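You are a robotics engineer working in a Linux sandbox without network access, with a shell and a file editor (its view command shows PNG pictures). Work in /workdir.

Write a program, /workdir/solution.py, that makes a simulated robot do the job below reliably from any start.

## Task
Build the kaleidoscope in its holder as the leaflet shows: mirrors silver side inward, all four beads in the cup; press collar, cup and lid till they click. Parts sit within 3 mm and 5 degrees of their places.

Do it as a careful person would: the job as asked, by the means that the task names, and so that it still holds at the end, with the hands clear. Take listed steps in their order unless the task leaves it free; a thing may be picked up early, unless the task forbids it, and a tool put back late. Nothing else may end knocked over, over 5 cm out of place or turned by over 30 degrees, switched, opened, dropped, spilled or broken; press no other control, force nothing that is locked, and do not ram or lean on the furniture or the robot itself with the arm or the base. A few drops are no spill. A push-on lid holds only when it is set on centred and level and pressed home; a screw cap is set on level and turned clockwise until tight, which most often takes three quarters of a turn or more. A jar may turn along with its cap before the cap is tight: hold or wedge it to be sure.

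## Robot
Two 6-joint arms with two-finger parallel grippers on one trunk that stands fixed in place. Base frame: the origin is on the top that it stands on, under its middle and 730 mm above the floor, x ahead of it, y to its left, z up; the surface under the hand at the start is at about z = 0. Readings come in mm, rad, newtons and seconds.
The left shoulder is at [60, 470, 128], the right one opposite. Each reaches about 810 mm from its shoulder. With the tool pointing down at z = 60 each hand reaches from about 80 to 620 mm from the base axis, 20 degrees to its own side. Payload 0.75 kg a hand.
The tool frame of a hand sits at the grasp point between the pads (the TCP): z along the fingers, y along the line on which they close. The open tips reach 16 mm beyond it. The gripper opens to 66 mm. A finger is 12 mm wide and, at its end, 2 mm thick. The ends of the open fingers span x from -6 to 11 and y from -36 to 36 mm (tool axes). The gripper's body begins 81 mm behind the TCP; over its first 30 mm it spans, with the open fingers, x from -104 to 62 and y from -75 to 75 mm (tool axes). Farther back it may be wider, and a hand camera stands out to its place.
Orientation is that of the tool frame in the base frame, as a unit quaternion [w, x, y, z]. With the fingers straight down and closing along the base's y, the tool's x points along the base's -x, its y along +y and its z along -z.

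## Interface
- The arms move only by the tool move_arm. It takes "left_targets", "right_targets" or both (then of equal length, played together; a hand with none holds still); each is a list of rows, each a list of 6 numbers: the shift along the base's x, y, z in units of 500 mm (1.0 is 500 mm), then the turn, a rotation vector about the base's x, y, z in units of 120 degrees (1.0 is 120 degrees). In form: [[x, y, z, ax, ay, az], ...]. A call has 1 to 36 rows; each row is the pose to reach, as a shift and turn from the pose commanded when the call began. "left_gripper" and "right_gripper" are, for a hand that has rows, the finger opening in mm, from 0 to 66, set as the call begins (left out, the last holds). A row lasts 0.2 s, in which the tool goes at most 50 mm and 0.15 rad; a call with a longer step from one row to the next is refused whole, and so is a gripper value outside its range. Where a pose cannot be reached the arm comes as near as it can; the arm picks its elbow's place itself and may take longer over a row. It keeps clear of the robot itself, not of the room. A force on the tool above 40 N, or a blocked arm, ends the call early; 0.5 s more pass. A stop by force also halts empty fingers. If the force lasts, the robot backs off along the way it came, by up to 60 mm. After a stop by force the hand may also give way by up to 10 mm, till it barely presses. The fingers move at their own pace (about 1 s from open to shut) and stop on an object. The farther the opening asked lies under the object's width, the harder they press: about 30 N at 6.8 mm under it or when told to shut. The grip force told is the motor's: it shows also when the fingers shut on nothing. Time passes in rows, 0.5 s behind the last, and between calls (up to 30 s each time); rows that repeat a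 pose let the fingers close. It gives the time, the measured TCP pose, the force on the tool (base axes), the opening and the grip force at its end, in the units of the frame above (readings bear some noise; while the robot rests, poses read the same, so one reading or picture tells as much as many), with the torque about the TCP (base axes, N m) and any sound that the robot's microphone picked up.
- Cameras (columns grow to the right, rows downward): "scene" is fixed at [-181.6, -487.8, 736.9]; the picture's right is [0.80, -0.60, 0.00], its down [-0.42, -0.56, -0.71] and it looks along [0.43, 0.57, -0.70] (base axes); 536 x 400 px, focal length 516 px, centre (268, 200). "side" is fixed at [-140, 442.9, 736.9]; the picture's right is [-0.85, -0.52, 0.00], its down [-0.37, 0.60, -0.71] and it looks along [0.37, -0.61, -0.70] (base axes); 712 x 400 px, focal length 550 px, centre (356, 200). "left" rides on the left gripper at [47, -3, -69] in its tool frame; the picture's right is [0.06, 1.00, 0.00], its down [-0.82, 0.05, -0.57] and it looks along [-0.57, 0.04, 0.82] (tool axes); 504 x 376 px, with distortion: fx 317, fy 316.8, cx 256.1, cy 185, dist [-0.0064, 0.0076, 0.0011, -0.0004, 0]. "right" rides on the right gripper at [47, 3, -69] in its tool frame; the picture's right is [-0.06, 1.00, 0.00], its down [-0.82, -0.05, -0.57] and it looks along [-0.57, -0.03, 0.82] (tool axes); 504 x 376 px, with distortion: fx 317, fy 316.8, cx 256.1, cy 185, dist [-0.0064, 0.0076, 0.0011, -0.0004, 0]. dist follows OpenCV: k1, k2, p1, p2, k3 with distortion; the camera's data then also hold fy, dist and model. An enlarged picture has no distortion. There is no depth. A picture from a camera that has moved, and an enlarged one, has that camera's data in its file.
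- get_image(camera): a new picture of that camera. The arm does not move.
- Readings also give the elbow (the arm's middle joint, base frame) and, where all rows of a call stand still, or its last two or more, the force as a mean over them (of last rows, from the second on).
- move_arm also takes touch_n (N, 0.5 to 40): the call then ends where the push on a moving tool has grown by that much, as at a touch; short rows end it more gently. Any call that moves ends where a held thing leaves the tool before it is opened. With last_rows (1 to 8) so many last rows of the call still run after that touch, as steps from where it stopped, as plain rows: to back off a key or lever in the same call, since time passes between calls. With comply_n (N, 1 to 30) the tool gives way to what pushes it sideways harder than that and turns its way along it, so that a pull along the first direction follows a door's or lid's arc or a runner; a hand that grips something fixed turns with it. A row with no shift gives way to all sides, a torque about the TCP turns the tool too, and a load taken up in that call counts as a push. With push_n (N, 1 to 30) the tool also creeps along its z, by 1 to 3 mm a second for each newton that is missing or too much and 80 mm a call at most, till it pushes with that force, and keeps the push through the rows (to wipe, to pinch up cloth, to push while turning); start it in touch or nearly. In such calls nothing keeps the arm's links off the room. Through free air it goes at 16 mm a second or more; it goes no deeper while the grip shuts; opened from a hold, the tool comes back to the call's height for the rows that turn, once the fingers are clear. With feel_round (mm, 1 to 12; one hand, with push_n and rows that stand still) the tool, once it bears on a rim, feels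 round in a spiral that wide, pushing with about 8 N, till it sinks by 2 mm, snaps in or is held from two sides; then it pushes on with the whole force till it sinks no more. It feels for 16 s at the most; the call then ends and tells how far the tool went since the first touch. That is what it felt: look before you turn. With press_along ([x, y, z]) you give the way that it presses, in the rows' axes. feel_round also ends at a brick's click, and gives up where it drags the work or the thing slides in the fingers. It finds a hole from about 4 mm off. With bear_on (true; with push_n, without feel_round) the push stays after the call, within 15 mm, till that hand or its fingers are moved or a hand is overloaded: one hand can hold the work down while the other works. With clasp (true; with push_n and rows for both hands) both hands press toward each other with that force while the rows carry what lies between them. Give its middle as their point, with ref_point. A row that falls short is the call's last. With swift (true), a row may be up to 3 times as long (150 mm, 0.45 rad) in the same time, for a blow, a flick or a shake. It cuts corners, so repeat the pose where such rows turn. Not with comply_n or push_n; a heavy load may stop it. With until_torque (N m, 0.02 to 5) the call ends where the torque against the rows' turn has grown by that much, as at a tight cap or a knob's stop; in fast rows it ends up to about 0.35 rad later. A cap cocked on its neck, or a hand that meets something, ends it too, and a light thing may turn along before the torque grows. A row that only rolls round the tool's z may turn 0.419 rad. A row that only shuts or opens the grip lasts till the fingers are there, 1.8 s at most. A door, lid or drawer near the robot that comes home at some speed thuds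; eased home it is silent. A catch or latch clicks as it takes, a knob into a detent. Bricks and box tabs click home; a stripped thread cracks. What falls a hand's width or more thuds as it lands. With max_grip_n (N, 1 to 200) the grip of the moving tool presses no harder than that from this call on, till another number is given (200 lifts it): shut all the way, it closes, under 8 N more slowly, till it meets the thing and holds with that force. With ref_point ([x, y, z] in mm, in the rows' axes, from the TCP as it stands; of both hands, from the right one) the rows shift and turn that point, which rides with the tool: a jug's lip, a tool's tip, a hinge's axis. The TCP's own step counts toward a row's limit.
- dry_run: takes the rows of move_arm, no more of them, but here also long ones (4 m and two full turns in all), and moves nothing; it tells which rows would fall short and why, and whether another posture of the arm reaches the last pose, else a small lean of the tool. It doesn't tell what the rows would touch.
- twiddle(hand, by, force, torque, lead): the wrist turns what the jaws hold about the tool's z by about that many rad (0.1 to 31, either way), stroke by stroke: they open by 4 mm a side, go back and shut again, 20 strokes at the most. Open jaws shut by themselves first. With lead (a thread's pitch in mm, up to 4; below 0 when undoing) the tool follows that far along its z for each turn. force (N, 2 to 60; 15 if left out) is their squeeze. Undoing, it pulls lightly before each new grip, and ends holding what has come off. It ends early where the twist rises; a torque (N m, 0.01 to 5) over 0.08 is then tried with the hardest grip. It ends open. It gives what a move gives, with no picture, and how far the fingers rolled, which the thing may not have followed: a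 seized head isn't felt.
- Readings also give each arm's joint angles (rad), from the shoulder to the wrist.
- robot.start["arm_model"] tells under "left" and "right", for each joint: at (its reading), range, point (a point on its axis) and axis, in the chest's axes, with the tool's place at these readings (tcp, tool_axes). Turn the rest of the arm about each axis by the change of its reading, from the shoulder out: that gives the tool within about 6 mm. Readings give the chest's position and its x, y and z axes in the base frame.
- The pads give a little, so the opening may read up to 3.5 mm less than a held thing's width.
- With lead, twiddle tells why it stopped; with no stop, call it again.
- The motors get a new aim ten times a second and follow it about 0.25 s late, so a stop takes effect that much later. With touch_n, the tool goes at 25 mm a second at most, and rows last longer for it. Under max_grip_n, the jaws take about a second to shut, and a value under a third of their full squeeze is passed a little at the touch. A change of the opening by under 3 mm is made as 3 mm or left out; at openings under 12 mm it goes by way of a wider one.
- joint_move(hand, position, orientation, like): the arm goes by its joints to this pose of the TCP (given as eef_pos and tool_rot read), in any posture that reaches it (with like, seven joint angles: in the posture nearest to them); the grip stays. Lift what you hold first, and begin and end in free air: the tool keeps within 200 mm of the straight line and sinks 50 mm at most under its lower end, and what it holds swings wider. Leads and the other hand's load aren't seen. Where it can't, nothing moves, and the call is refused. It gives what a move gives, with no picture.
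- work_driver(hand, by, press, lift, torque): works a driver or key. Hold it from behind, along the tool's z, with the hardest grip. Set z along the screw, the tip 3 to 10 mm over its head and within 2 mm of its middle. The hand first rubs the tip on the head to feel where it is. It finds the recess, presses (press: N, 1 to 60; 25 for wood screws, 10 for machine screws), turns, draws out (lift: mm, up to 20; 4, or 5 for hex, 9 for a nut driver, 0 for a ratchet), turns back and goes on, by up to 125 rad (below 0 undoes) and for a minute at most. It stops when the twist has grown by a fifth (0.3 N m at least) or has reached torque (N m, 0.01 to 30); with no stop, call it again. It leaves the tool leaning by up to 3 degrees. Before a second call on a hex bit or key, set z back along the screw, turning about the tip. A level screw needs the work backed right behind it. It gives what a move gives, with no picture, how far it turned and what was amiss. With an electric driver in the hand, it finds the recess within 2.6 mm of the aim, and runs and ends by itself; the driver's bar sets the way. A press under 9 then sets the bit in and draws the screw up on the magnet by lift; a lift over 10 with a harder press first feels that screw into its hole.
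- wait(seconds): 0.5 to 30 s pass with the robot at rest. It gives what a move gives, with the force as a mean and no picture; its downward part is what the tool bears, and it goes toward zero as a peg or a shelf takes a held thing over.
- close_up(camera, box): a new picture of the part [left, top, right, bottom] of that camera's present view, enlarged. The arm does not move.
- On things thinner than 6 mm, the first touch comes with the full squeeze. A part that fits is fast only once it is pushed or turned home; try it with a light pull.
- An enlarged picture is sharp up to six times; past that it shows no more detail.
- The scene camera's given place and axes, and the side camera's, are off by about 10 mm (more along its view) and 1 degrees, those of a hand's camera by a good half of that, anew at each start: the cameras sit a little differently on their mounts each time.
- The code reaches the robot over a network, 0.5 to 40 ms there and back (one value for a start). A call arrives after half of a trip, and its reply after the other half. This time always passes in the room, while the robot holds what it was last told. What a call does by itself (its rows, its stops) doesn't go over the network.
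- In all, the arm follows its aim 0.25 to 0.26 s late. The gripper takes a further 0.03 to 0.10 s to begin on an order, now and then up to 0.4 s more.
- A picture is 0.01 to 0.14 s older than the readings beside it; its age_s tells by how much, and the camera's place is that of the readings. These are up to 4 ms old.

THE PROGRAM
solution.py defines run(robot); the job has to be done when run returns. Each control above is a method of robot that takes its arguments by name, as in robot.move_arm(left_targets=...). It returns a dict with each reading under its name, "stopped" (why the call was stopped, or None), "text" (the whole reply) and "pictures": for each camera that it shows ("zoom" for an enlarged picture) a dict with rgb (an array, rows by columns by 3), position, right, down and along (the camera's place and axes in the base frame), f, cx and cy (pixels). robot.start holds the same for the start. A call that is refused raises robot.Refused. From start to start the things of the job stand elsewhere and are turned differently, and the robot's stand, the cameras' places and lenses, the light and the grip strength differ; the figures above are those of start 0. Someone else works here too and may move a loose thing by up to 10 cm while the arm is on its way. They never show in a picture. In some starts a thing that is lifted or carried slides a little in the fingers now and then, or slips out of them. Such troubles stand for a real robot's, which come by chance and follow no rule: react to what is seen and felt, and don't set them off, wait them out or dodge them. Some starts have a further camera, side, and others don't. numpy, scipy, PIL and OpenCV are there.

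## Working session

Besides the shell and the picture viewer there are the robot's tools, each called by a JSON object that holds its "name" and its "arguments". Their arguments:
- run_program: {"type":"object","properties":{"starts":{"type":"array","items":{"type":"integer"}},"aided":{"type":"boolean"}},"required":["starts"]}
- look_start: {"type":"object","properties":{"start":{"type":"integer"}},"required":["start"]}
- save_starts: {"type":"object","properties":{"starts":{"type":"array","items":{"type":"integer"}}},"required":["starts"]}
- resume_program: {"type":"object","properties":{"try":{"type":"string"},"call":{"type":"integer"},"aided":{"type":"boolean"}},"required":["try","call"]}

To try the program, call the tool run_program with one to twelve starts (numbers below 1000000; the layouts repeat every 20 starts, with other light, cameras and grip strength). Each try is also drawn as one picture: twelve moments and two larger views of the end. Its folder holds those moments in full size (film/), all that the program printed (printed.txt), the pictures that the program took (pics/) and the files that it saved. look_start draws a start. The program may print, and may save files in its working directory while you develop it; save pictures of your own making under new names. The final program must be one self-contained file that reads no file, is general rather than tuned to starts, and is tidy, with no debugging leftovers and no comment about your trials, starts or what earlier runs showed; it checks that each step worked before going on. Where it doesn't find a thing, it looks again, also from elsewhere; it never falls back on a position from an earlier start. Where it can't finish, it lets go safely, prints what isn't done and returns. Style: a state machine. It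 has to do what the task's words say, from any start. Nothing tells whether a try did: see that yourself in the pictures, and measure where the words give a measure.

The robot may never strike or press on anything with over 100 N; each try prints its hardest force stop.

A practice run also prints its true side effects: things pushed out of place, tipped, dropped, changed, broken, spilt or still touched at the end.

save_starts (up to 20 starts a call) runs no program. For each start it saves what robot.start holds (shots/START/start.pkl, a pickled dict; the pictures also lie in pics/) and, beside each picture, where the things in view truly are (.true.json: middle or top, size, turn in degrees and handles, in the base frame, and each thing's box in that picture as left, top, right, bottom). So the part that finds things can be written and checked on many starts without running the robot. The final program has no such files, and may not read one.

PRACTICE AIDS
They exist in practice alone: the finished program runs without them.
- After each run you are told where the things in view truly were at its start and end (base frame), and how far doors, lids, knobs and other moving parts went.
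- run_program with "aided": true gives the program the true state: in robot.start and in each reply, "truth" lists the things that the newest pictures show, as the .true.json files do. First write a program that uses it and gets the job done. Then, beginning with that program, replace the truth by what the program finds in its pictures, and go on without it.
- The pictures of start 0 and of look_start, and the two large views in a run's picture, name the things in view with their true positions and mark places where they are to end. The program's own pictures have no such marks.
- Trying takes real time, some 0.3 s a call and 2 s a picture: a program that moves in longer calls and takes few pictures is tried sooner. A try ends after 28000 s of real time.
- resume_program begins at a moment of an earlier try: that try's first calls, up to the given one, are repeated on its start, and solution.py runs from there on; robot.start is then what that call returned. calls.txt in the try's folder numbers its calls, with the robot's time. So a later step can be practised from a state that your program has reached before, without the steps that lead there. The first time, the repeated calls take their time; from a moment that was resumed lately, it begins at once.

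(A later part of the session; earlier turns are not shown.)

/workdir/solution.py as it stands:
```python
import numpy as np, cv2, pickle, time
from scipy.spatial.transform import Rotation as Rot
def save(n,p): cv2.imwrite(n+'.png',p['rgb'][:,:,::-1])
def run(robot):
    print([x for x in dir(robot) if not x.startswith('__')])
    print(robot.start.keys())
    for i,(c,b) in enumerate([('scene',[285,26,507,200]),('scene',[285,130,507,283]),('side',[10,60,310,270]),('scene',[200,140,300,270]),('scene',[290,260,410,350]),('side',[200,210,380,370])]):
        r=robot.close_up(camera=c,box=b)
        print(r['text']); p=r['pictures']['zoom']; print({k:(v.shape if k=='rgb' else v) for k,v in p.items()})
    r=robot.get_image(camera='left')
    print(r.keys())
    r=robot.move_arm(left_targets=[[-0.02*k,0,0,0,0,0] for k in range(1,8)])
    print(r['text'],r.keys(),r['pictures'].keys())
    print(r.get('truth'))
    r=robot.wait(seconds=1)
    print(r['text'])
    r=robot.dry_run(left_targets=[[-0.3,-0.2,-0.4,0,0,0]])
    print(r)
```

{"name": "run_program", "arguments": {"starts": [0], "aided": true}}

```text
start 0: the program ran to its end; ended at 4 s after 10 calls; force stops 0; side effects: none; picture: runs/002_start0/film.png
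truly, at the start (base frame, mm): mirror strip middle [213.0, 185.0, 63.0], turned -90.0 degrees; mirror strip middle [213.0, 125.0, 63.0], turned -90.0 degrees; mirror strip middle [213.0, 65.0, 63.0], turned -90.0 degrees; faceted bead middle [128.0, -31.0, 20.0], turned -48.0 degrees; faceted bead middle [258.0, -59.0, 20.0], turned -7.0 degrees; faceted bead middle [88.0, -155.0, 20.0], turned 77.0 degrees; faceted bead middle [163.0, -249.0, 8.0], turned 132.0 degrees; tube collar middle [280.0, 82.0, 26.0], turned -156.0 degrees; bead cup middle [204.0, -131.0, 27.0], turned -166.0 degrees; frosted lid middle [240.0, -237.0, 16.0], turned -55.0 degrees; teal painting smock middle [399.0, -367.0, 24.0], its own corners (two of the hem, then the upper outer ends) [[412.0, -271.0, 5.0], [487.0, -453.0, 3.0], [423.0, -410.0, 8.0], [344.0, -373.0, 3.0]], the middle of its top edge [465.0, -343.0, 1.0], 20% lying open; kaleidoscope tube middle [183.0, -10.0, 58.0], turned -90.0 degrees; kaleidoscope leaflet middle [475.0, -20.0, 133.0], turned -94.0 degrees; kit board middle [163.0, -10.0, 19.0], turned -90.0 degrees; yellow painted t-shirt middle [396.0, 359.0, 32.0], its own corners (two of the hem, then the upper outer ends) [[317.0, 355.0, 1.0], [389.0, 363.0, 1.0], [445.0, 261.0, 1.0], [341.0, 436.0, 1.0]], the middle of its top edge [480.0, 337.0, 5.0], 20% lying open
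truly, at the end (base frame, mm): mirror strip middle [213.0, 185.0, 63.0], turned -90.0 degrees; mirror strip middle [213.0, 125.0, 63.0], turned -90.0 degrees; mirror strip middle [213.0, 65.0, 63.0], turned -90.0 degrees; faceted bead middle [128.0, -31.0, 20.0], turned -48.0 degrees; faceted bead middle [258.0, -59.0, 20.0], turned -7.0 degrees; faceted bead middle [88.0, -155.0, 20.0], turned 77.0 degrees; faceted bead middle [163.0, -249.0, 8.0], turned 132.0 degrees; tube collar middle [280.0, 82.0, 26.0], turned -156.0 degrees; bead cup middle [204.0, -131.0, 27.0], turned -166.0 degrees; frosted lid middle [240.0, -237.0, 16.0], turned -55.0 degrees; kaleidoscope tube middle [183.0, -10.0, 58.0], turned -90.0 degrees; teal painting smock middle [399.0, -367.0, 24.0], its own corners (two of the hem, then the upper outer ends) [[412.0, -271.0, 5.0], [487.0, -453.0, 3.0], [423.0, -410.0, 8.0], [344.0, -373.0, 3.0]], the middle of its top edge [465.0, -343.0, 1.0], 20% lying open; kit board middle [163.0, -10.0, 19.0], turned -90.0 degrees; kaleidoscope leaflet middle [475.0, -20.0, 133.0], turned -94.0 degrees; yellow painted t-shirt middle [396.0, 359.0, 32.0], its own corners (two of the hem, then the upper outer ends) [[317.0, 355.0, 1.0], [389.0, 363.0, 1.0], [445.0, 261.0, 1.0], [341.0, 436.0, 1.0]], the middle of its top edge [480.0, 337.0, 5.0], 20% lying open
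ame': 'mirror strip', 'centre': [213.0, 185.0, 63.0], 'size': [30.0, 2.0, 102.0], 'yaw': -90.0, 'tilt': 0, 'foot_top_z': [12.0, 114.0]}, {'name': 'mirror strip', 'centre': [213.0, 125.0, 63.0], 'size': [30.0, 2.0, 102.0], 'yaw': -90.0, 'tilt': 0, 'foot_top_z': [12.0, 114.0]}, {'name': 'mirror strip', 'centre': [213.0, 65.0, 63.0], 'size': [30.0, 2.0, 102.0], 'yaw': -90.0, 'tilt': 0, 'foot_top_z': [12.0, 114.0]}, {'name': 'faceted bead', 'centre': [128.0, -31.0, 20.0], 'size': [16.0, 16.0, 15.0], 'yaw': -48.0, 'tilt': 0, 'foot_top_z': [12.0, 27.0]}, {'name': 'faceted bead', 'centre': [258.0, -59.0, 20.0], 'size': [16.0, 16.0, 15.0], 'yaw': -7.0, 'tilt': 0, 'foot_top_z': [12.0, 27.0]}, {'name': 'faceted bead', 'centre': [88.0, -155.0, 20.0], 'size': [16.0, 16.0, 15.0], 'yaw': 77.0, 'tilt': 0, 'foot_top_z': [12.0, 27.0]}, {'name': 'faceted bead', 'centre': [163.0, -249.0, 8.0], 'size': [16.0, 16.0, 15.0], 'yaw': 132.0, 'tilt': 0, 'foot_top_z': [0.0, 15.0]}, {'name': 'tube collar', 'centre': [280.0, 82.0, 26.0], 'size': [57.0, 57.0, 36.0], 'yaw': -156.0, 'tilt': 17, 'foot_top_z': [-3.0, 54.0]}, {'name': 'bead cup', 'centre': [204.0, -131.0, 27.0], 'size': [50.0, 50.0, 30.0], 'yaw': -166.0, 'tilt': 0, 'foot_top_z': [12.0, 42.0]}, {'name': 'frosted lid', 'centre': [240.0, -237.0, 16.0], 'size': [57.0, 57.0, 12.0], 'yaw': -55.0, 'tilt': 22, 'foot_top_z': [-2.0, 34.0]}, {'name': 'kaleidoscope tube', 'centre': [183.0, -10.0, 58.0], 'size': [50.0, 50.0, 92.0], 'yaw': -90.0, 'tilt': 0, 'foot_top_z': [12.0, 104.0]}, {'name': 'teal painting smock', 'centre': [399.0, -367.0, 24.0], 'corners': [[302.0, -426.0, 2.0], [477.0, -466.0, 2.0], [473.0, -320.0, 2.0], [354.0, -298.0, 13.0]], 'top_z': 88.0, 'own_corners': [[412.0, -271.0, 5.0], [487.0, -453.0, 3.0], [423.0, -410.0, 8.0], [344.0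, -373.0, 3.0]], 'lies_open': 0.2, 'neck': [465.0, -343.0, 1.0]}, {'name': 'kit board', 'centre': [163.0, -10.0, 19.0], 'size': [460.0, 200.0, 38.0], 'yaw': -90.0, 'tilt': 0, 'foot_top_z': [0.0, 38.0]}, {'name': 'kaleidoscope leaflet', 'centre': [475.0, -20.0, 133.0], 'size': [420.0, 193.0, 265.0], 'yaw': -94.0, 'tilt': 0, 'foot_top_z': [0.0, 265.0]}, {'name': 'yellow painted t-shirt', 'centre': [396.0, 359.0, 32.0], 'corners': [[295.0, 410.0, 4.0], [443.0, 242.0, 8.0], [495.0, 315.0, 2.0], [325.0, 459.0, 4.0]], 'top_z': 111.0, 'own_corners': [[317.0, 355.0, 1.0], [389.0, 363.0, 1.0], [445.0, 261.0, 1.0], [341.0, 436.0, 1.0]], 'lies_open': 0.2, 'neck': [480.0, 337.0, 5.0]}], 'pictures': {}}
```

```bash
cd /workdir && ls -R runs/002_start0 && cut -c1-700 runs/002_start0/printed.txt | grep -v "joint ang\|elbow\|chest" | head -120; cat runs/002_start0/calls.txt
```

```text
runs/002_start0:
calls.txt
film
film.png
pics
printed.txt
solution.py

runs/002_start0/film:
00_0s.png
01_0s.png
02_0s.png
03_0s.png
04_0s.png
05_0s.png
06_4s.png
07_4s.png
08_4s.png
09_4s.png
10_4s.png
11_4s.png

runs/002_start0/pics:
000_left.json
000_left.png
000_right.json
000_right.png
000_scene.json
000_scene.png
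000_side.json
000_side.png
001_zoom.json
001_zoom.png
002_zoom.json
002_zoom.png
003_zoom.json
003_zoom.png
004_zoom.json
004_zoom.png
005_zoom.json
005_zoom.png
006_zoom.json
006_zoom.png
007_left.json
007_left.png
['Refused', '_answer', '_n', 'start']
2.30 times; it has an f, cx and cy of its own
{'position': array([-181.6, -487.8,  736.9]), 'right': array([ 0.7976, -0.6032,  0.    ]), 'down': array([-0.4221, -0.5581, -0.7144]), 'along': array([ 0.4309,  0.5698, -0.6998]), 'f': 1186.9, 'cx': -26.3, 'cy': 400.0, 'age_s': 0.094, 'rgb': (400, 536, 3)}
2.41 times; it has an f, cx and cy of its own
{'position': array([-181.6, -487.8,  736.9]), 'right': array([ 0.7976, -0.6032,  0.    ]), 'down': array([-0.4221, -0.5581, -0.7144]), 'along': array([ 0.4309,  0.5698, -0.6998]), 'f': 1246.5, 'cx': -41.0, 'cy': 184.3, 'age_s': 0.101, 'rgb': (400, 536, 3)}
1.90 times; it has an f, cx and cy of its own
{'position': array([-140. ,  442.9,  736.9]), 'right': array([-0.8524, -0.5229,  0.    ]), 'down': array([-0.3666,  0.5975, -0.7132]), 'along': array([ 0.373 , -0.6079, -0.701 ]), 'f': 1046.7, 'cx': 678.1, 'cy': 266.7, 'age_s': 0.1, 'rgb': (400, 712, 3)}
3.08 times; it has an f, cx and cy of its own
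{'position': array([-181.6, -487.8,  736.9]), 'right': array([ 0.7976, -0.6032,  0.    ]), 'down': array([-0.4221, -0.5581, -0.7144]), 'along': array([ 0.4309,  0.5698, -0.6998]), 'f': 1588.6, 'cx': 323.4, 'cy': 184.6, 'age_s': 0.081, 'rgb': (400, 536, 3)}
4.44 times; it has an f, cx and cy of its own
{'position': array([-181.6, -487.8,  736.9]), 'right': array([ 0.7976, -0.6032,  0.    ]), 'down': array([-0.4221, -0.5581, -0.7144]), 'along': array([ 0.4309,  0.5698, -0.6998]), 'f': 2294.6, 'cx': -96.4, 'cy': -266.7, 'age_s': 0.088, 'rgb': (400, 536, 3)}
2.50 times; it has an f, cx and cy of its own
{'position': array([-140. ,  442.9,  736.9]), 'right': array([-0.8524, -0.5229,  0.    ]), 'down': array([-0.3666,  0.5975, -0.7132]), 'along': array([ 0.373 , -0.6079, -0.701 ]), 'f': 1373.7, 'cx': 521.0, 'cy': -25.0, 'age_s': 0.086, 'rgb': (400, 712, 3)}
dict_keys(['stopped', 'text', 'taken', 'truth', 'pictures'])
clock: 2.2
left_eef_pos: [209.5, 76.5, 291.2]
left_tool_rot: [-0.004, 0.004, 1.0, 0.014]
left_contact_force: [4.3, -14.7, 8.4]
left_moment: [0.23, 0.0, 0.0]
left_gripper_width: 65.9
left_grasp_force: 0.0
right_eef_pos: [337.4, -245.9, 261.6]
right_tool_rot: [-0.006, -0.002, 1.0, -0.004]
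right_contact_force: [-0.9, -0.3, -0.6]
right_moment: [-0.02, -0.13, -0.02]
right_gripper_width: 65.9
right_grasp_force: 0.0
left joints allow a turn about the tool's z of: [4.189, -1.745]
[{'name': 'mirror strip', 'centre': [213.0, 185.0, 63.0], 'size': [30.0, 2.0, 102.0], 'yaw': -90.0, 'tilt': 0, 'foot_top_z': [12.0, 114.0]}, {'name': 'mirror strip', 'centre': [213.0, 125.0, 63.0], 'size': [30.0, 2.0, 102.0], 'yaw': -90.0, 'tilt': 0, 'foot_top_z': [12.0, 114.0]}, {'name': 'mirror strip', 'centre': [213.0, 65.0, 63.0], 'size': [30.0, 2.0, 102.0], 'yaw': -90.0, 'tilt': 0, 'foot_top_z': [12.0, 114.0]}, {'name': 'faceted bead', 'centre': [128.0, -31.0, 20.0], 'size': [16.0, 16.0, 15.0], 'yaw': -48.0, 'tilt': 0, 'foot_top_z': [12.0, 27.0]}, {'name': 'faceted bead', 'centre': [258.0, -59.0, 20.0], 'size': [16.0, 16.0, 15.0], 'yaw': -7.0, 'tilt': 0, 'foot_top_z': [12.0, 27.0]}, {'n
clock: 3.8
left_eef_pos: [209.4, 76.6, 291.1]
left_tool_rot: [-0.004, 0.004, 1.0, 0.014]
left_contact_force: [5.6, -13.5, 7.4]
left_mean force: [5.37, -14.09, 7.89]
left_moment: [0.21, 0.06, -0.01]
left_gripper_width: 65.9
left_grasp_force: 0.1
right_eef_pos: [337.4, -246.0, 261.6]
right_tool_rot: [-0.006, -0.002, 1.0, -0.004]
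right_contact_force: [0.1, 0.4, -0.5]
right_mean force: [-0.56, -0.08, -0.85]
right_moment: [-0.01, -0.09, -0.04]
right_gripper_width: 65.9
right_grasp_force: 0.0
{'stopped': None, 'text': 'every row is in reach', 'every row is in reach': '', 'truth': [{'name': 'mirror strip', 'centre': [213.0, 185.0, 63.0], 'size': [30.0, 2.0, 102.0], 'yaw': -90.0, 'tilt': 0, 'foot_top_z': [12.0, 114.0]}, {'name': 'mirror strip', 'centre': [213.0, 125.0, 63.0], 'size': [30.0, 2.0, 102.0], 'yaw': -90.0, 'tilt': 0, 'foot_top_z': [12.0, 114.0]}, {'name': 'mirror strip', 'centre': [213.0, 65.0, 63.0], 'size': [30.0, 2.0, 102.0], 'yaw': -90.0, 'tilt': 0, 'foot_top_z': [12.0, 114.0]}, {'name': 'faceted bead', 'centre': [128.0, -31.0, 20.0], 'size': [16.0, 16.0, 15.0], 'yaw': -48.0, 'tilt': 0, 'foot_top_z': [12.0, 27.0]}, {'name': 'faceted bead', 'centre': [258.0, -59.0, 20
1 0.1 s close_up
2 0.1 s close_up
3 0.1 s close_up
4 0.2 s close_up
5 0.2 s close_up
6 0.2 s close_up
7 0.3 s get_image
8 2.2 s move_arm
9 3.8 s wait
10 3.8 s dry_run
```

```bash
cd /workdir && cat > mosaic.py <<'E'
import sys,cv2,numpy as np
def mosaic(files,out,cols=3,w=None):
    ims=[cv2.imread(f) if isinstance(f,str) else f for f in files]
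    if w: ims=[cv2.resize(i,(w,int(i.shape[0]*w/i.shape[1])),interpolation=cv2.INTER_AREA if w<i.shape[1] else cv2.INTER_CUBIC) for i in ims]
    H=max(i.shape[0] for i in ims);W=max(i.shape[1] for i in ims)
    rows=(len(ims)+cols-1)//cols
    o=np.zeros((rows*H,min(cols,len(ims))*W,3),np.uint8)
    for k,i in enumerate(ims):
        y,x=k//cols*H,k%cols*W
        o[y:y+i.shape[0],x:x+i.shape[1]]=i
        if isinstance(files[k],str): cv2.putText(o,files[k].split('/')[-1][:-4],(x+3,y+12),0,0.45,(0,255,0),1)
    cv2.imwrite(out,o)
if __name__=='__main__':
    a=sys.argv[1:]
    mosaic(a[3:],a[0],int(a[1]),int(a[2]) or None)
E
python3 mosaic.py pics/a.png 2 0 runs/002_start0/pics/00[1-6]_zoom.png
```

```text
(no output)
```

View /workdir/pics/a.png

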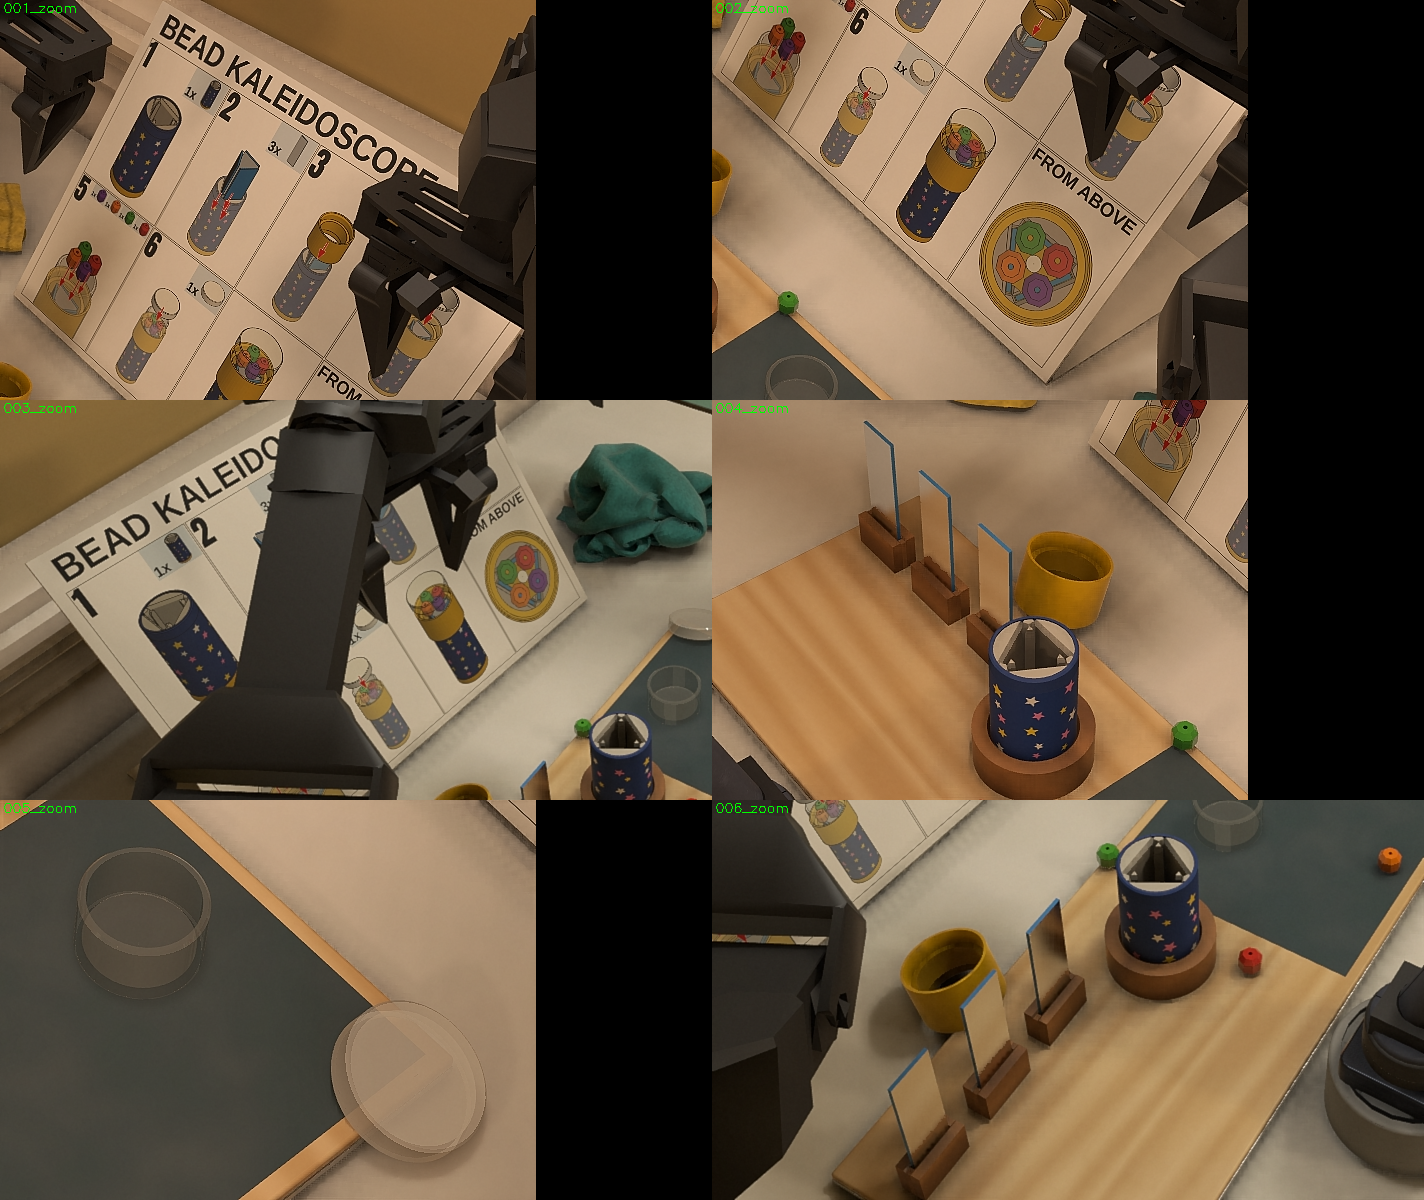

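```bash
cd /workdir && cat > devlib.py <<'E'
import numpy as np, cv2, pickle, time
from scipy.spatial.transform import Rotation as Rot
np.set_printoptions(precision=2,suppress=True,linewidth=160)
DOWN=np.diag([-1.,1,-1])
def rv(v): return Rot.from_rotvec(v).as_matrix()
def lg(R): return Rot.from_matrix(R).as_rotvec()
def ori(yaw=0,pitch=0,roll=0):
    return rv([0,0,np.radians(yaw)])@rv([0,np.radians(pitch),0])@rv([np.radians(roll),0,0])@DOWN
class Bot:
    def __init__(s,robot):
        s.r=robot; s.last=robot.start; s.log=[]; s.n=0
        s.cmd={h:s.pose(h) for h in('left','right')}
    def pose(s,h):
        q=s.last[h+'_tool_rot']
        return np.array(s.last[h+'_eef_pos'],float),Rot.from_quat([q[1],q[2],q[3],q[0]]).as_matrix()
    def go(s,h,p,R,grip=None,step=40,hold=1,**kw):
        p0,R0=s.cmd[h]; d=np.array(p,float)-p0; w=lg(R@R0.T)
        n=int(max(1,np.ceil(np.linalg.norm(d)/step),np.ceil(np.linalg.norm(w)/0.13)))
        rows=[list(d*k/n/500)+list(w*k/n/np.radians(120)) for k in range(1,n+1)]
        rows+=[rows[-1]]*hold
        a={h+'_targets':rows[:36]}
        if grip is not None: a[h+'_gripper']=grip
        s.last=r=s.r.move_arm(**a,**kw)
        s.cmd[h]=(np.array(p,float),R)
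        pm,Rm=s.pose(h)
        print('go',h,np.array(p,float),'err',pm-p,np.degrees(lg(Rm@R.T)),'F',r[h+'_contact_force'],'w',r[h+'_gripper_width'],r['stopped'] or '')
        return r
    def pic(s,c,box=None,tag=''):
        r=s.r.get_image(camera=c) if box is None else s.r.close_up(camera=c,box=[float(b) for b in box])
        p=list(r['pictures'].values())[0]
        s.log.append(dict(cam=c,box=box,pic=p,tag=tag,read={k:v for k,v in s.last.items() if k not in('pictures','text')},truth=r.get('truth')))
        return p
    def at(s,c,X,size,tag=''):
        p=s.camera(c)
        d=np.array(X,float)-p[0]; z=d@p[3]; u=p[5]+p[4]*(d@p[1])/z; v=p[6]+p[4]*(d@p[2])/z; h=p[4]*size/z/2
        return s.pic(c,[u-h*4/3,v-h,u+h*4/3,v+h],tag)
    def camera(s,c):
        p=s.r.start['pictures'][c]
        if c in('scene','side'): return [p[k] for k in('position','right','down','along','f','cx','cy')]
        q=s.r.start[c+'_tool_rot']; R0=Rot.from_quat([q[1],q[2],q[3],q[0]]).as_matrix(); p0=np.array(s.r.start[c+'_eef_pos'])
        pm,Rm=s.pose(c); M=Rm@R0.T
        return [pm+M@(p['position']-p0),M@p['right'],M@p['down'],M@p['along'],p['f'],p['cx'],p['cy']]
    def dump(s): pickle.dump(s.log,open('log.pkl','wb'))
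CAM=np.array([47,0,-69.]); LOOK=np.array([-.57,0,.82])
def viewpose(X,dist,yaw=0,pitch=0,roll=0):
    R=ori(yaw,pitch,roll)
    return np.array(X,float)-R@(CAM+LOOK*dist),R
E
cat devlib.py > solution.py; cat >> solution.py <<'E'
def run(robot):
    b=Bot(robot)
    T=[183,-10,104]
    p,R=viewpose(T,200,0,0); b.go('left',p,R); b.pic('left'); b.at('left',T,90)
    p,R=viewpose(T,170,0,33); b.go('left',p,R); b.pic('left'); b.at('left',T,80)
    p,R=viewpose([280,82,40],220,0,25); b.go('left',p+[0,0,30],R); b.go('left',p,R); b.pic('left'); b.at('left',[280,82,30],100)
    p,R=viewpose([213,125,100],200,0,0); b.go('left',p,R); b.pic('left'); b.at('left',[213,125,110],60); b.at('left',[213,125,30],90)
    b.go('left',[250,250,260],ori())
    p,R=viewpose([204,-131,27],200,0,0); b.go('right',p+[0,0,100],R); b.go('right',p,R); b.pic('right'); b.at('right',[204,-131,27],90)
    p,R=viewpose([240,-237,16],200,0,0); b.go('right',p,R); b.pic('right'); b.at('right',[240,-237,16],90)
    b.go('right',p,R,grip=0,hold=6); b.pic('right'); b.pic('right',[200,140,320,230])
    b.go('right',p,R,grip=30,hold=6); b.pic('right')
    b.at('scene',p+[0,0,40],200); b.at('side',p+[0,0,40],200)
    b.dump()
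E
```

```text
(no output)
```

{"name": "run_program", "arguments": {"starts": [0]}}

```text
start 0: the program ran to its end; ended at 20 s after 29 calls; force stops 0; side effects: none; picture: runs/003_start0/film.png
truly, at the start (base frame, mm): mirror strip middle [213.0, 185.0, 63.0], turned -90.0 degrees; mirror strip middle [213.0, 125.0, 63.0], turned -90.0 degrees; mirror strip middle [213.0, 65.0, 63.0], turned -90.0 degrees; faceted bead middle [128.0, -31.0, 20.0], turned -48.0 degrees; faceted bead middle [258.0, -59.0, 20.0], turned -7.0 degrees; faceted bead middle [88.0, -155.0, 20.0], turned 77.0 degrees; faceted bead middle [163.0, -249.0, 8.0], turned 132.0 degrees; tube collar middle [280.0, 82.0, 26.0], turned -156.0 degrees; bead cup middle [204.0, -131.0, 27.0], turned -166.0 degrees; frosted lid middle [240.0, -237.0, 16.0], turned -55.0 degrees; teal painting smock middle [399.0, -367.0, 24.0], its own corners (two of the hem, then the upper outer ends) [[412.0, -271.0, 5.0], [487.0, -453.0, 3.0], [423.0, -410.0, 8.0], [344.0, -373.0, 3.0]], the middle of its top edge [465.0, -343.0, 1.0], 20% lying open; kaleidoscope tube middle [183.0, -10.0, 58.0], turned -90.0 degrees; kaleidoscope leaflet middle [475.0, -20.0, 133.0], turned -94.0 degrees; kit board middle [163.0, -10.0, 19.0], turned -90.0 degrees; yellow painted t-shirt middle [396.0, 359.0, 32.0], its own corners (two of the hem, then the upper outer ends) [[317.0, 355.0, 1.0], [389.0, 363.0, 1.0], [445.0, 261.0, 1.0], [341.0, 436.0, 1.0]], the middle of its top edge [480.0, 337.0, 5.0], 20% lying open
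truly, at the end (base frame, mm): mirror strip middle [213.0, 185.0, 63.0], turned -90.0 degrees; mirror strip middle [213.0, 125.0, 63.0], turned -90.0 degrees; mirror strip middle [213.0, 65.0, 63.0], turned -90.0 degrees; faceted bead middle [128.0, -31.0, 20.0], turned -48.0 degrees; faceted bead middle [258.0, -59.0, 20.0], turned -7.0 degrees; faceted bead middle [88.0, -155.0, 20.0], turned 77.0 degrees; faceted bead middle [163.0, -249.0, 8.0], turned 132.0 degrees; tube collar middle [280.0, 82.0, 26.0], turned -156.0 degrees; bead cup middle [204.0, -131.0, 27.0], turned -166.0 degrees; frosted lid middle [240.0, -237.0, 16.0], turned -55.0 degrees; kaleidoscope tube middle [183.0, -10.0, 58.0], turned -90.0 degrees; kit board middle [163.0, -10.0, 19.0], turned -90.0 degrees; teal painting smock middle [399.0, -367.0, 24.0], its own corners (two of the hem, then the upper outer ends) [[412.0, -271.0, 5.0], [487.0, -453.0, 3.0], [423.0, -410.0, 8.0], [344.0, -373.0, 3.0]], the middle of its top edge [465.0, -343.0, 1.0], 20% lying open; yellow painted t-shirt middle [396.0, 359.0, 32.0], its own corners (two of the hem, then the upper outer ends) [[317.0, 355.0, 1.0], [389.0, 363.0, 1.0], [445.0, 261.0, 1.0], [341.0, 436.0, 1.0]], the middle of its top edge [480.0, 337.0, 5.0], 20% lying open; kaleidoscope leaflet middle [475.0, -20.0, 133.0], turned -94.0 degrees
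go left [116. -10. 199.] err [-2.1  1.   3.8] [-0.34 -0.46  0.11] F [-1.1, -3.6, 3.7] w 65.9 
go left [179.49 -10.   190.22] err [-0.29  3.    0.58] [ 0.4  -0.84  0.96] F [-8.3, 16.0, -4.5] w 65.9 
go left [256.03  82.   204.1 ] err [-0.83 -1.5  -5.9 ] [0.84 0.65 0.63] F [9.8, -12.7, 2.9] w 65.9 
go left [256.03  82.   174.1 ] err [-1.73 -0.5  -4.6 ] [0.73 0.54 0.66] F [8.9, -12.2, 2.7] w 65.9 
go left [146. 125. 195.] err [-1.   0.3  0.1] [ 0.46 -0.11  0.  ] F [2.7, -10.0, 2.1] w 65.9 
go left [250. 250. 260.] err [-1.7  1.1 -1.9] [0.23 0.57 0.11] F [-0.2, 0.0, -5.3] w 65.9 
go right [ 137. -131.  222.] err [-0.9 -1.7  3. ] [ 0.   -0.34  0.  ] F [-0.4, -2.3, 1.1] w 65.9 
go right [ 137. -131.  122.] err [ 0.  -0.5  4.9] [ 0.23 -0.34 -0.11] F [0.8, 1.4, 4.4] w 65.9 
go right [ 173. -237.  111.] err [-0.9 -0.3  1.8] [-0.46 -0.23  0.  ] F [2.7, 7.6, 0.7] w 65.9 
go right [ 173. -237.  111.] err [-0.9 -0.8  1.6] [-0.34  0.    0.23] F [2.5, 6.0, 0.6] w 0.0 
go right [ 173. -237.  111.] err [-0.5 -1.3  1.6] [-0.46 -0.23  0.23] F [0.5, 3.5, 0.6] w 30.1
```

```bash
cd /workdir && ls runs/003_start0 runs/003_start0/pics/*.png; python3 mosaic.py pics/a.png 3 0 $(ls runs/003_start0/pics/*.png | grep -v /000_ | head -9); python3 mosaic.py pics/b.png 3 0 $(ls runs/003_start0/pics/*.png | grep -v /000_ | tail -9)
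```

```text
runs/003_start0/pics/000_left.png
runs/003_start0/pics/000_right.png
runs/003_start0/pics/000_scene.png
runs/003_start0/pics/000_side.png
runs/003_start0/pics/002_left.png
runs/003_start0/pics/003_zoom.png
runs/003_start0/pics/005_left.png
runs/003_start0/pics/006_zoom.png
runs/003_start0/pics/010_left.png
runs/003_start0/pics/011_zoom.png
runs/003_start0/pics/013_left.png
runs/003_start0/pics/014_zoom.png
runs/003_start0/pics/015_zoom.png
runs/003_start0/pics/020_right.png
runs/003_start0/pics/021_zoom.png
runs/003_start0/pics/023_right.png
runs/003_start0/pics/024_zoom.png
runs/003_start0/pics/027_right.png
runs/003_start0/pics/028_zoom.png
runs/003_start0/pics/030_right.png
runs/003_start0/pics/031_zoom.png
runs/003_start0/pics/032_zoom.png

runs/003_start0:
calls.txt
film
film.png
log.pkl
pics
printed.txt
solution.py
```

View /workdir/pics/a.png

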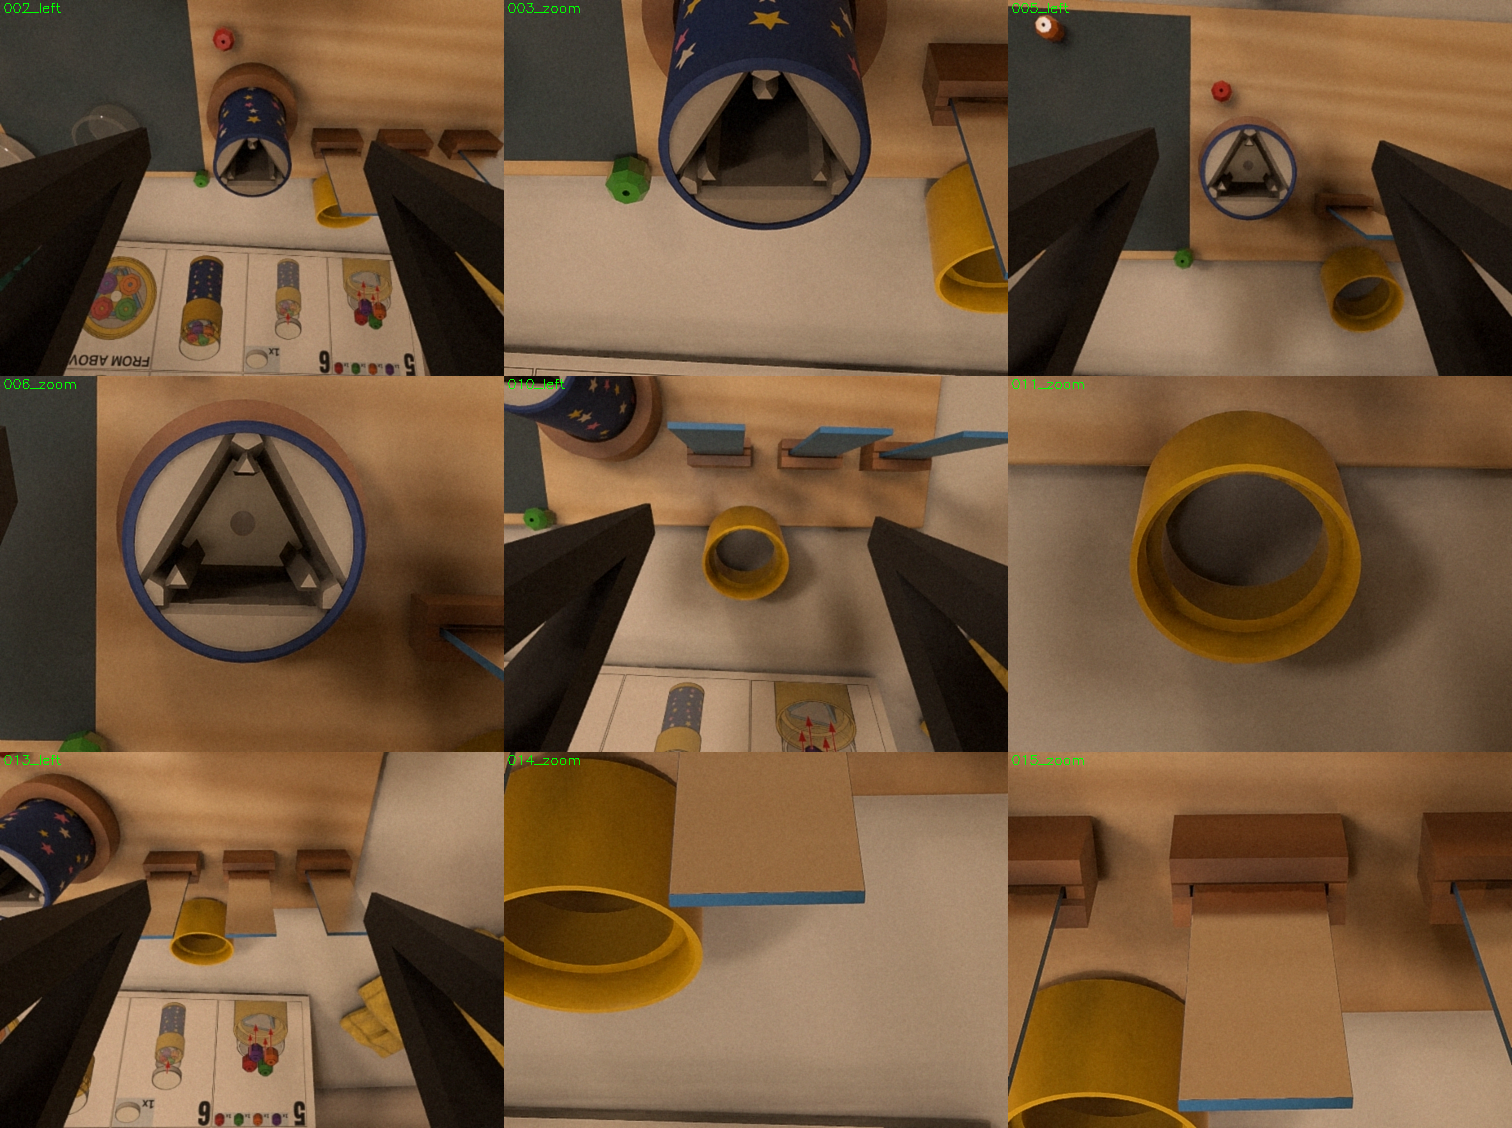

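View /workdir/pics/b.png

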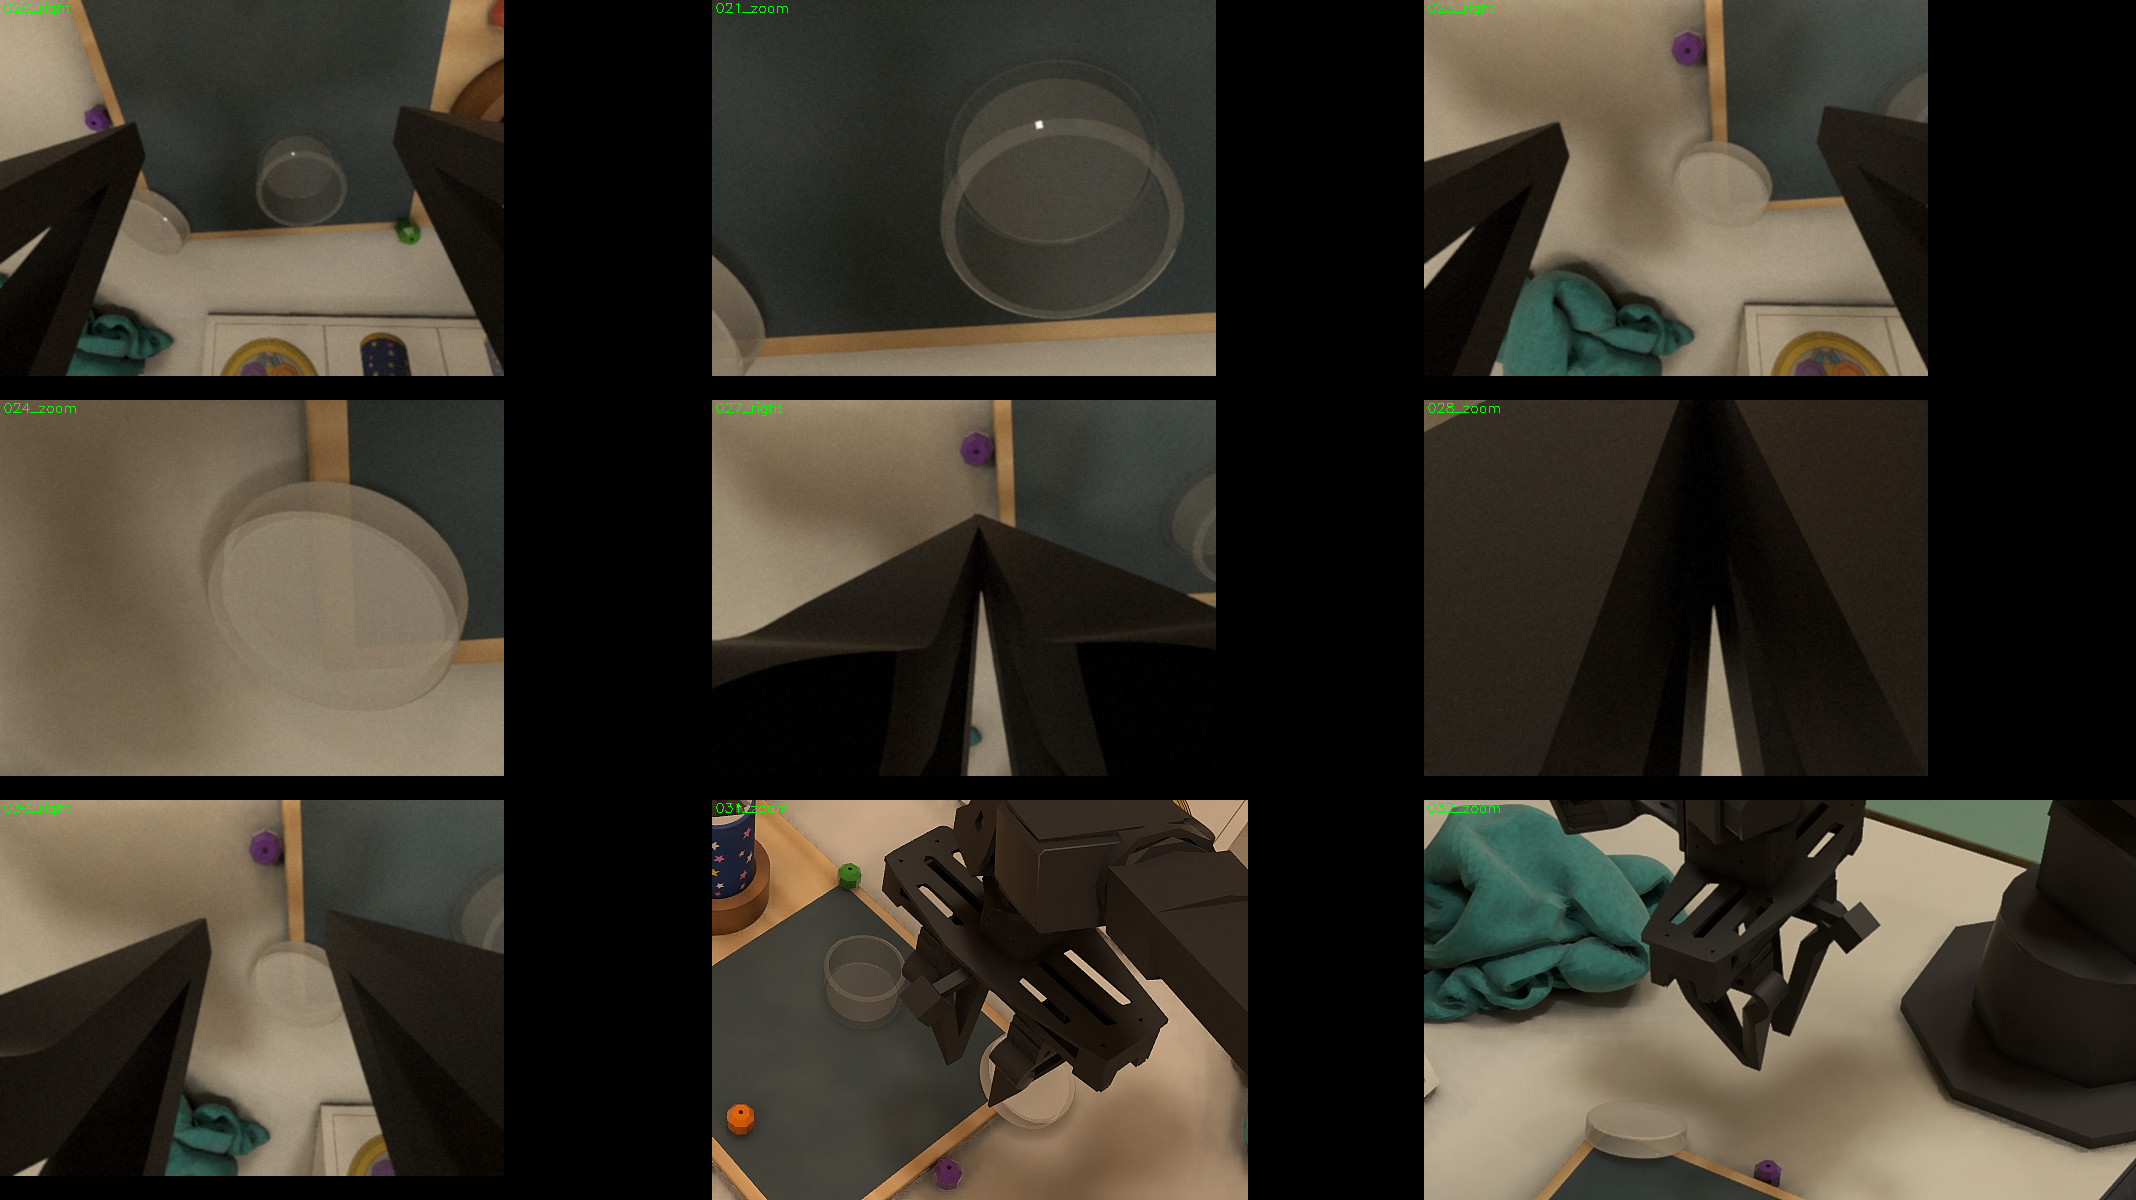

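```bash
cd /workdir && cat >> devlib.py <<'E'
class Kin:
    def __init__(s,start,h):
        m=start['arm_model'][h]; k=[0,1,3,4,5,6]; s.k=k
        c=np.array([0,0,128.])
        s.at=np.array(m['at'])[k]; s.rng=np.array(m['range'])[k]
        s.pt=np.array(m['point'])[k]+c; s.ax=np.array(m['axis'])[k]; s.ax/=np.linalg.norm(s.ax,axis=1)[:,None]
        s.p=np.array(m['tcp'])+c; s.R=Rot.from_matrix(np.array(m['tool_axes']).T).as_matrix()
    def fk(s,q,jac=False):
        R=np.eye(3);t=np.zeros(3);A=[];P=[]
        for j in range(6):
            A.append(R@s.ax[j]);P.append(R@s.pt[j]+t)
            r=rv(s.ax[j]*(q[j]-s.at[j])); t=t+R@(s.pt[j]-r@s.pt[j]); R=R@r
        p=R@s.p+t
        if not jac: return p,R@s.R
        A=np.array(A);P=np.array(P)
        return p,R@s.R,np.vstack([np.cross(A,p-P).T,A.T])
    def ik(s,p,R,q):
        q=np.array(q,float)
        for i in range(60):
            a,B,J=s.fk(q,True); e=np.r_[p-a,lg(R@B.T)*200]; J=J*np.array([1,1,1,200,200,200])[:,None]
            if np.abs(e).max()<1e-3: return q
            d=np.linalg.solve(J.T@J+4*np.eye(6),J.T@e); q+=d*min(1,0.3/np.abs(d).max())
        return None
E
cat devlib.py > solution.py; cat >> solution.py <<'E'
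def run(robot):
    b=Bot(robot); rng=np.random.default_rng(0); moves=[]
    t0=time.time()
    def go(h,p,R,**k):
        r=b.go(h,p,R,**k); moves.append((h,np.array(p,float),R,{k:v for k,v in r.items() if k not in('pictures','text')},k))
    b.go('right',[300,-400,300],ori())
    c=np.array([183,-10,220.]); go('left',c,ori())
    p=c.copy()
    for ax in range(3):
        for sg in (1,-1):
            for i in range(8):
                p[ax]+=sg*1.0; go('left',p,ori())
    for i in range(60):
        p=c+rng.normal(size=3)*[2,5,15][i%3]; go('left',p,rv(rng.normal(size=3)*0.02)@ori(),step=[40,5][i%2],hold=[0,1,4][i//20])
    print('moves',time.time()-t0); t0=time.time()
    for h,yaws,Y in (('left',[0,-90,-45,30,90,-140],(0,180)),('right',[0,90,45,-30,-90,140],(-200,-20))):
        for yaw in yaws:
            for i in range(4):
                p=np.array([rng.uniform(170,230),rng.uniform(*Y),rng.uniform(175,220)])
                if i==0: p[:2]=[183,-10]
                R=rv([0,0,np.radians(yaw)])@ori(0,rng.uniform(-5,25) if i else 0,rng.uniform(-15,15) if i else 0)
                if i==0: go(h,[230,p[1],230],R)
                go(h,p,R); b.pic(h)
        go(h,[230,np.mean(Y),260],ori())
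        go(h,[300,400 if h=='left' else -400,300],ori())
    print('pics',time.time()-t0)
    b.dump(); pickle.dump((robot.start,moves),open('moves.pkl','wb'))
E
```

```text
(no output)
```

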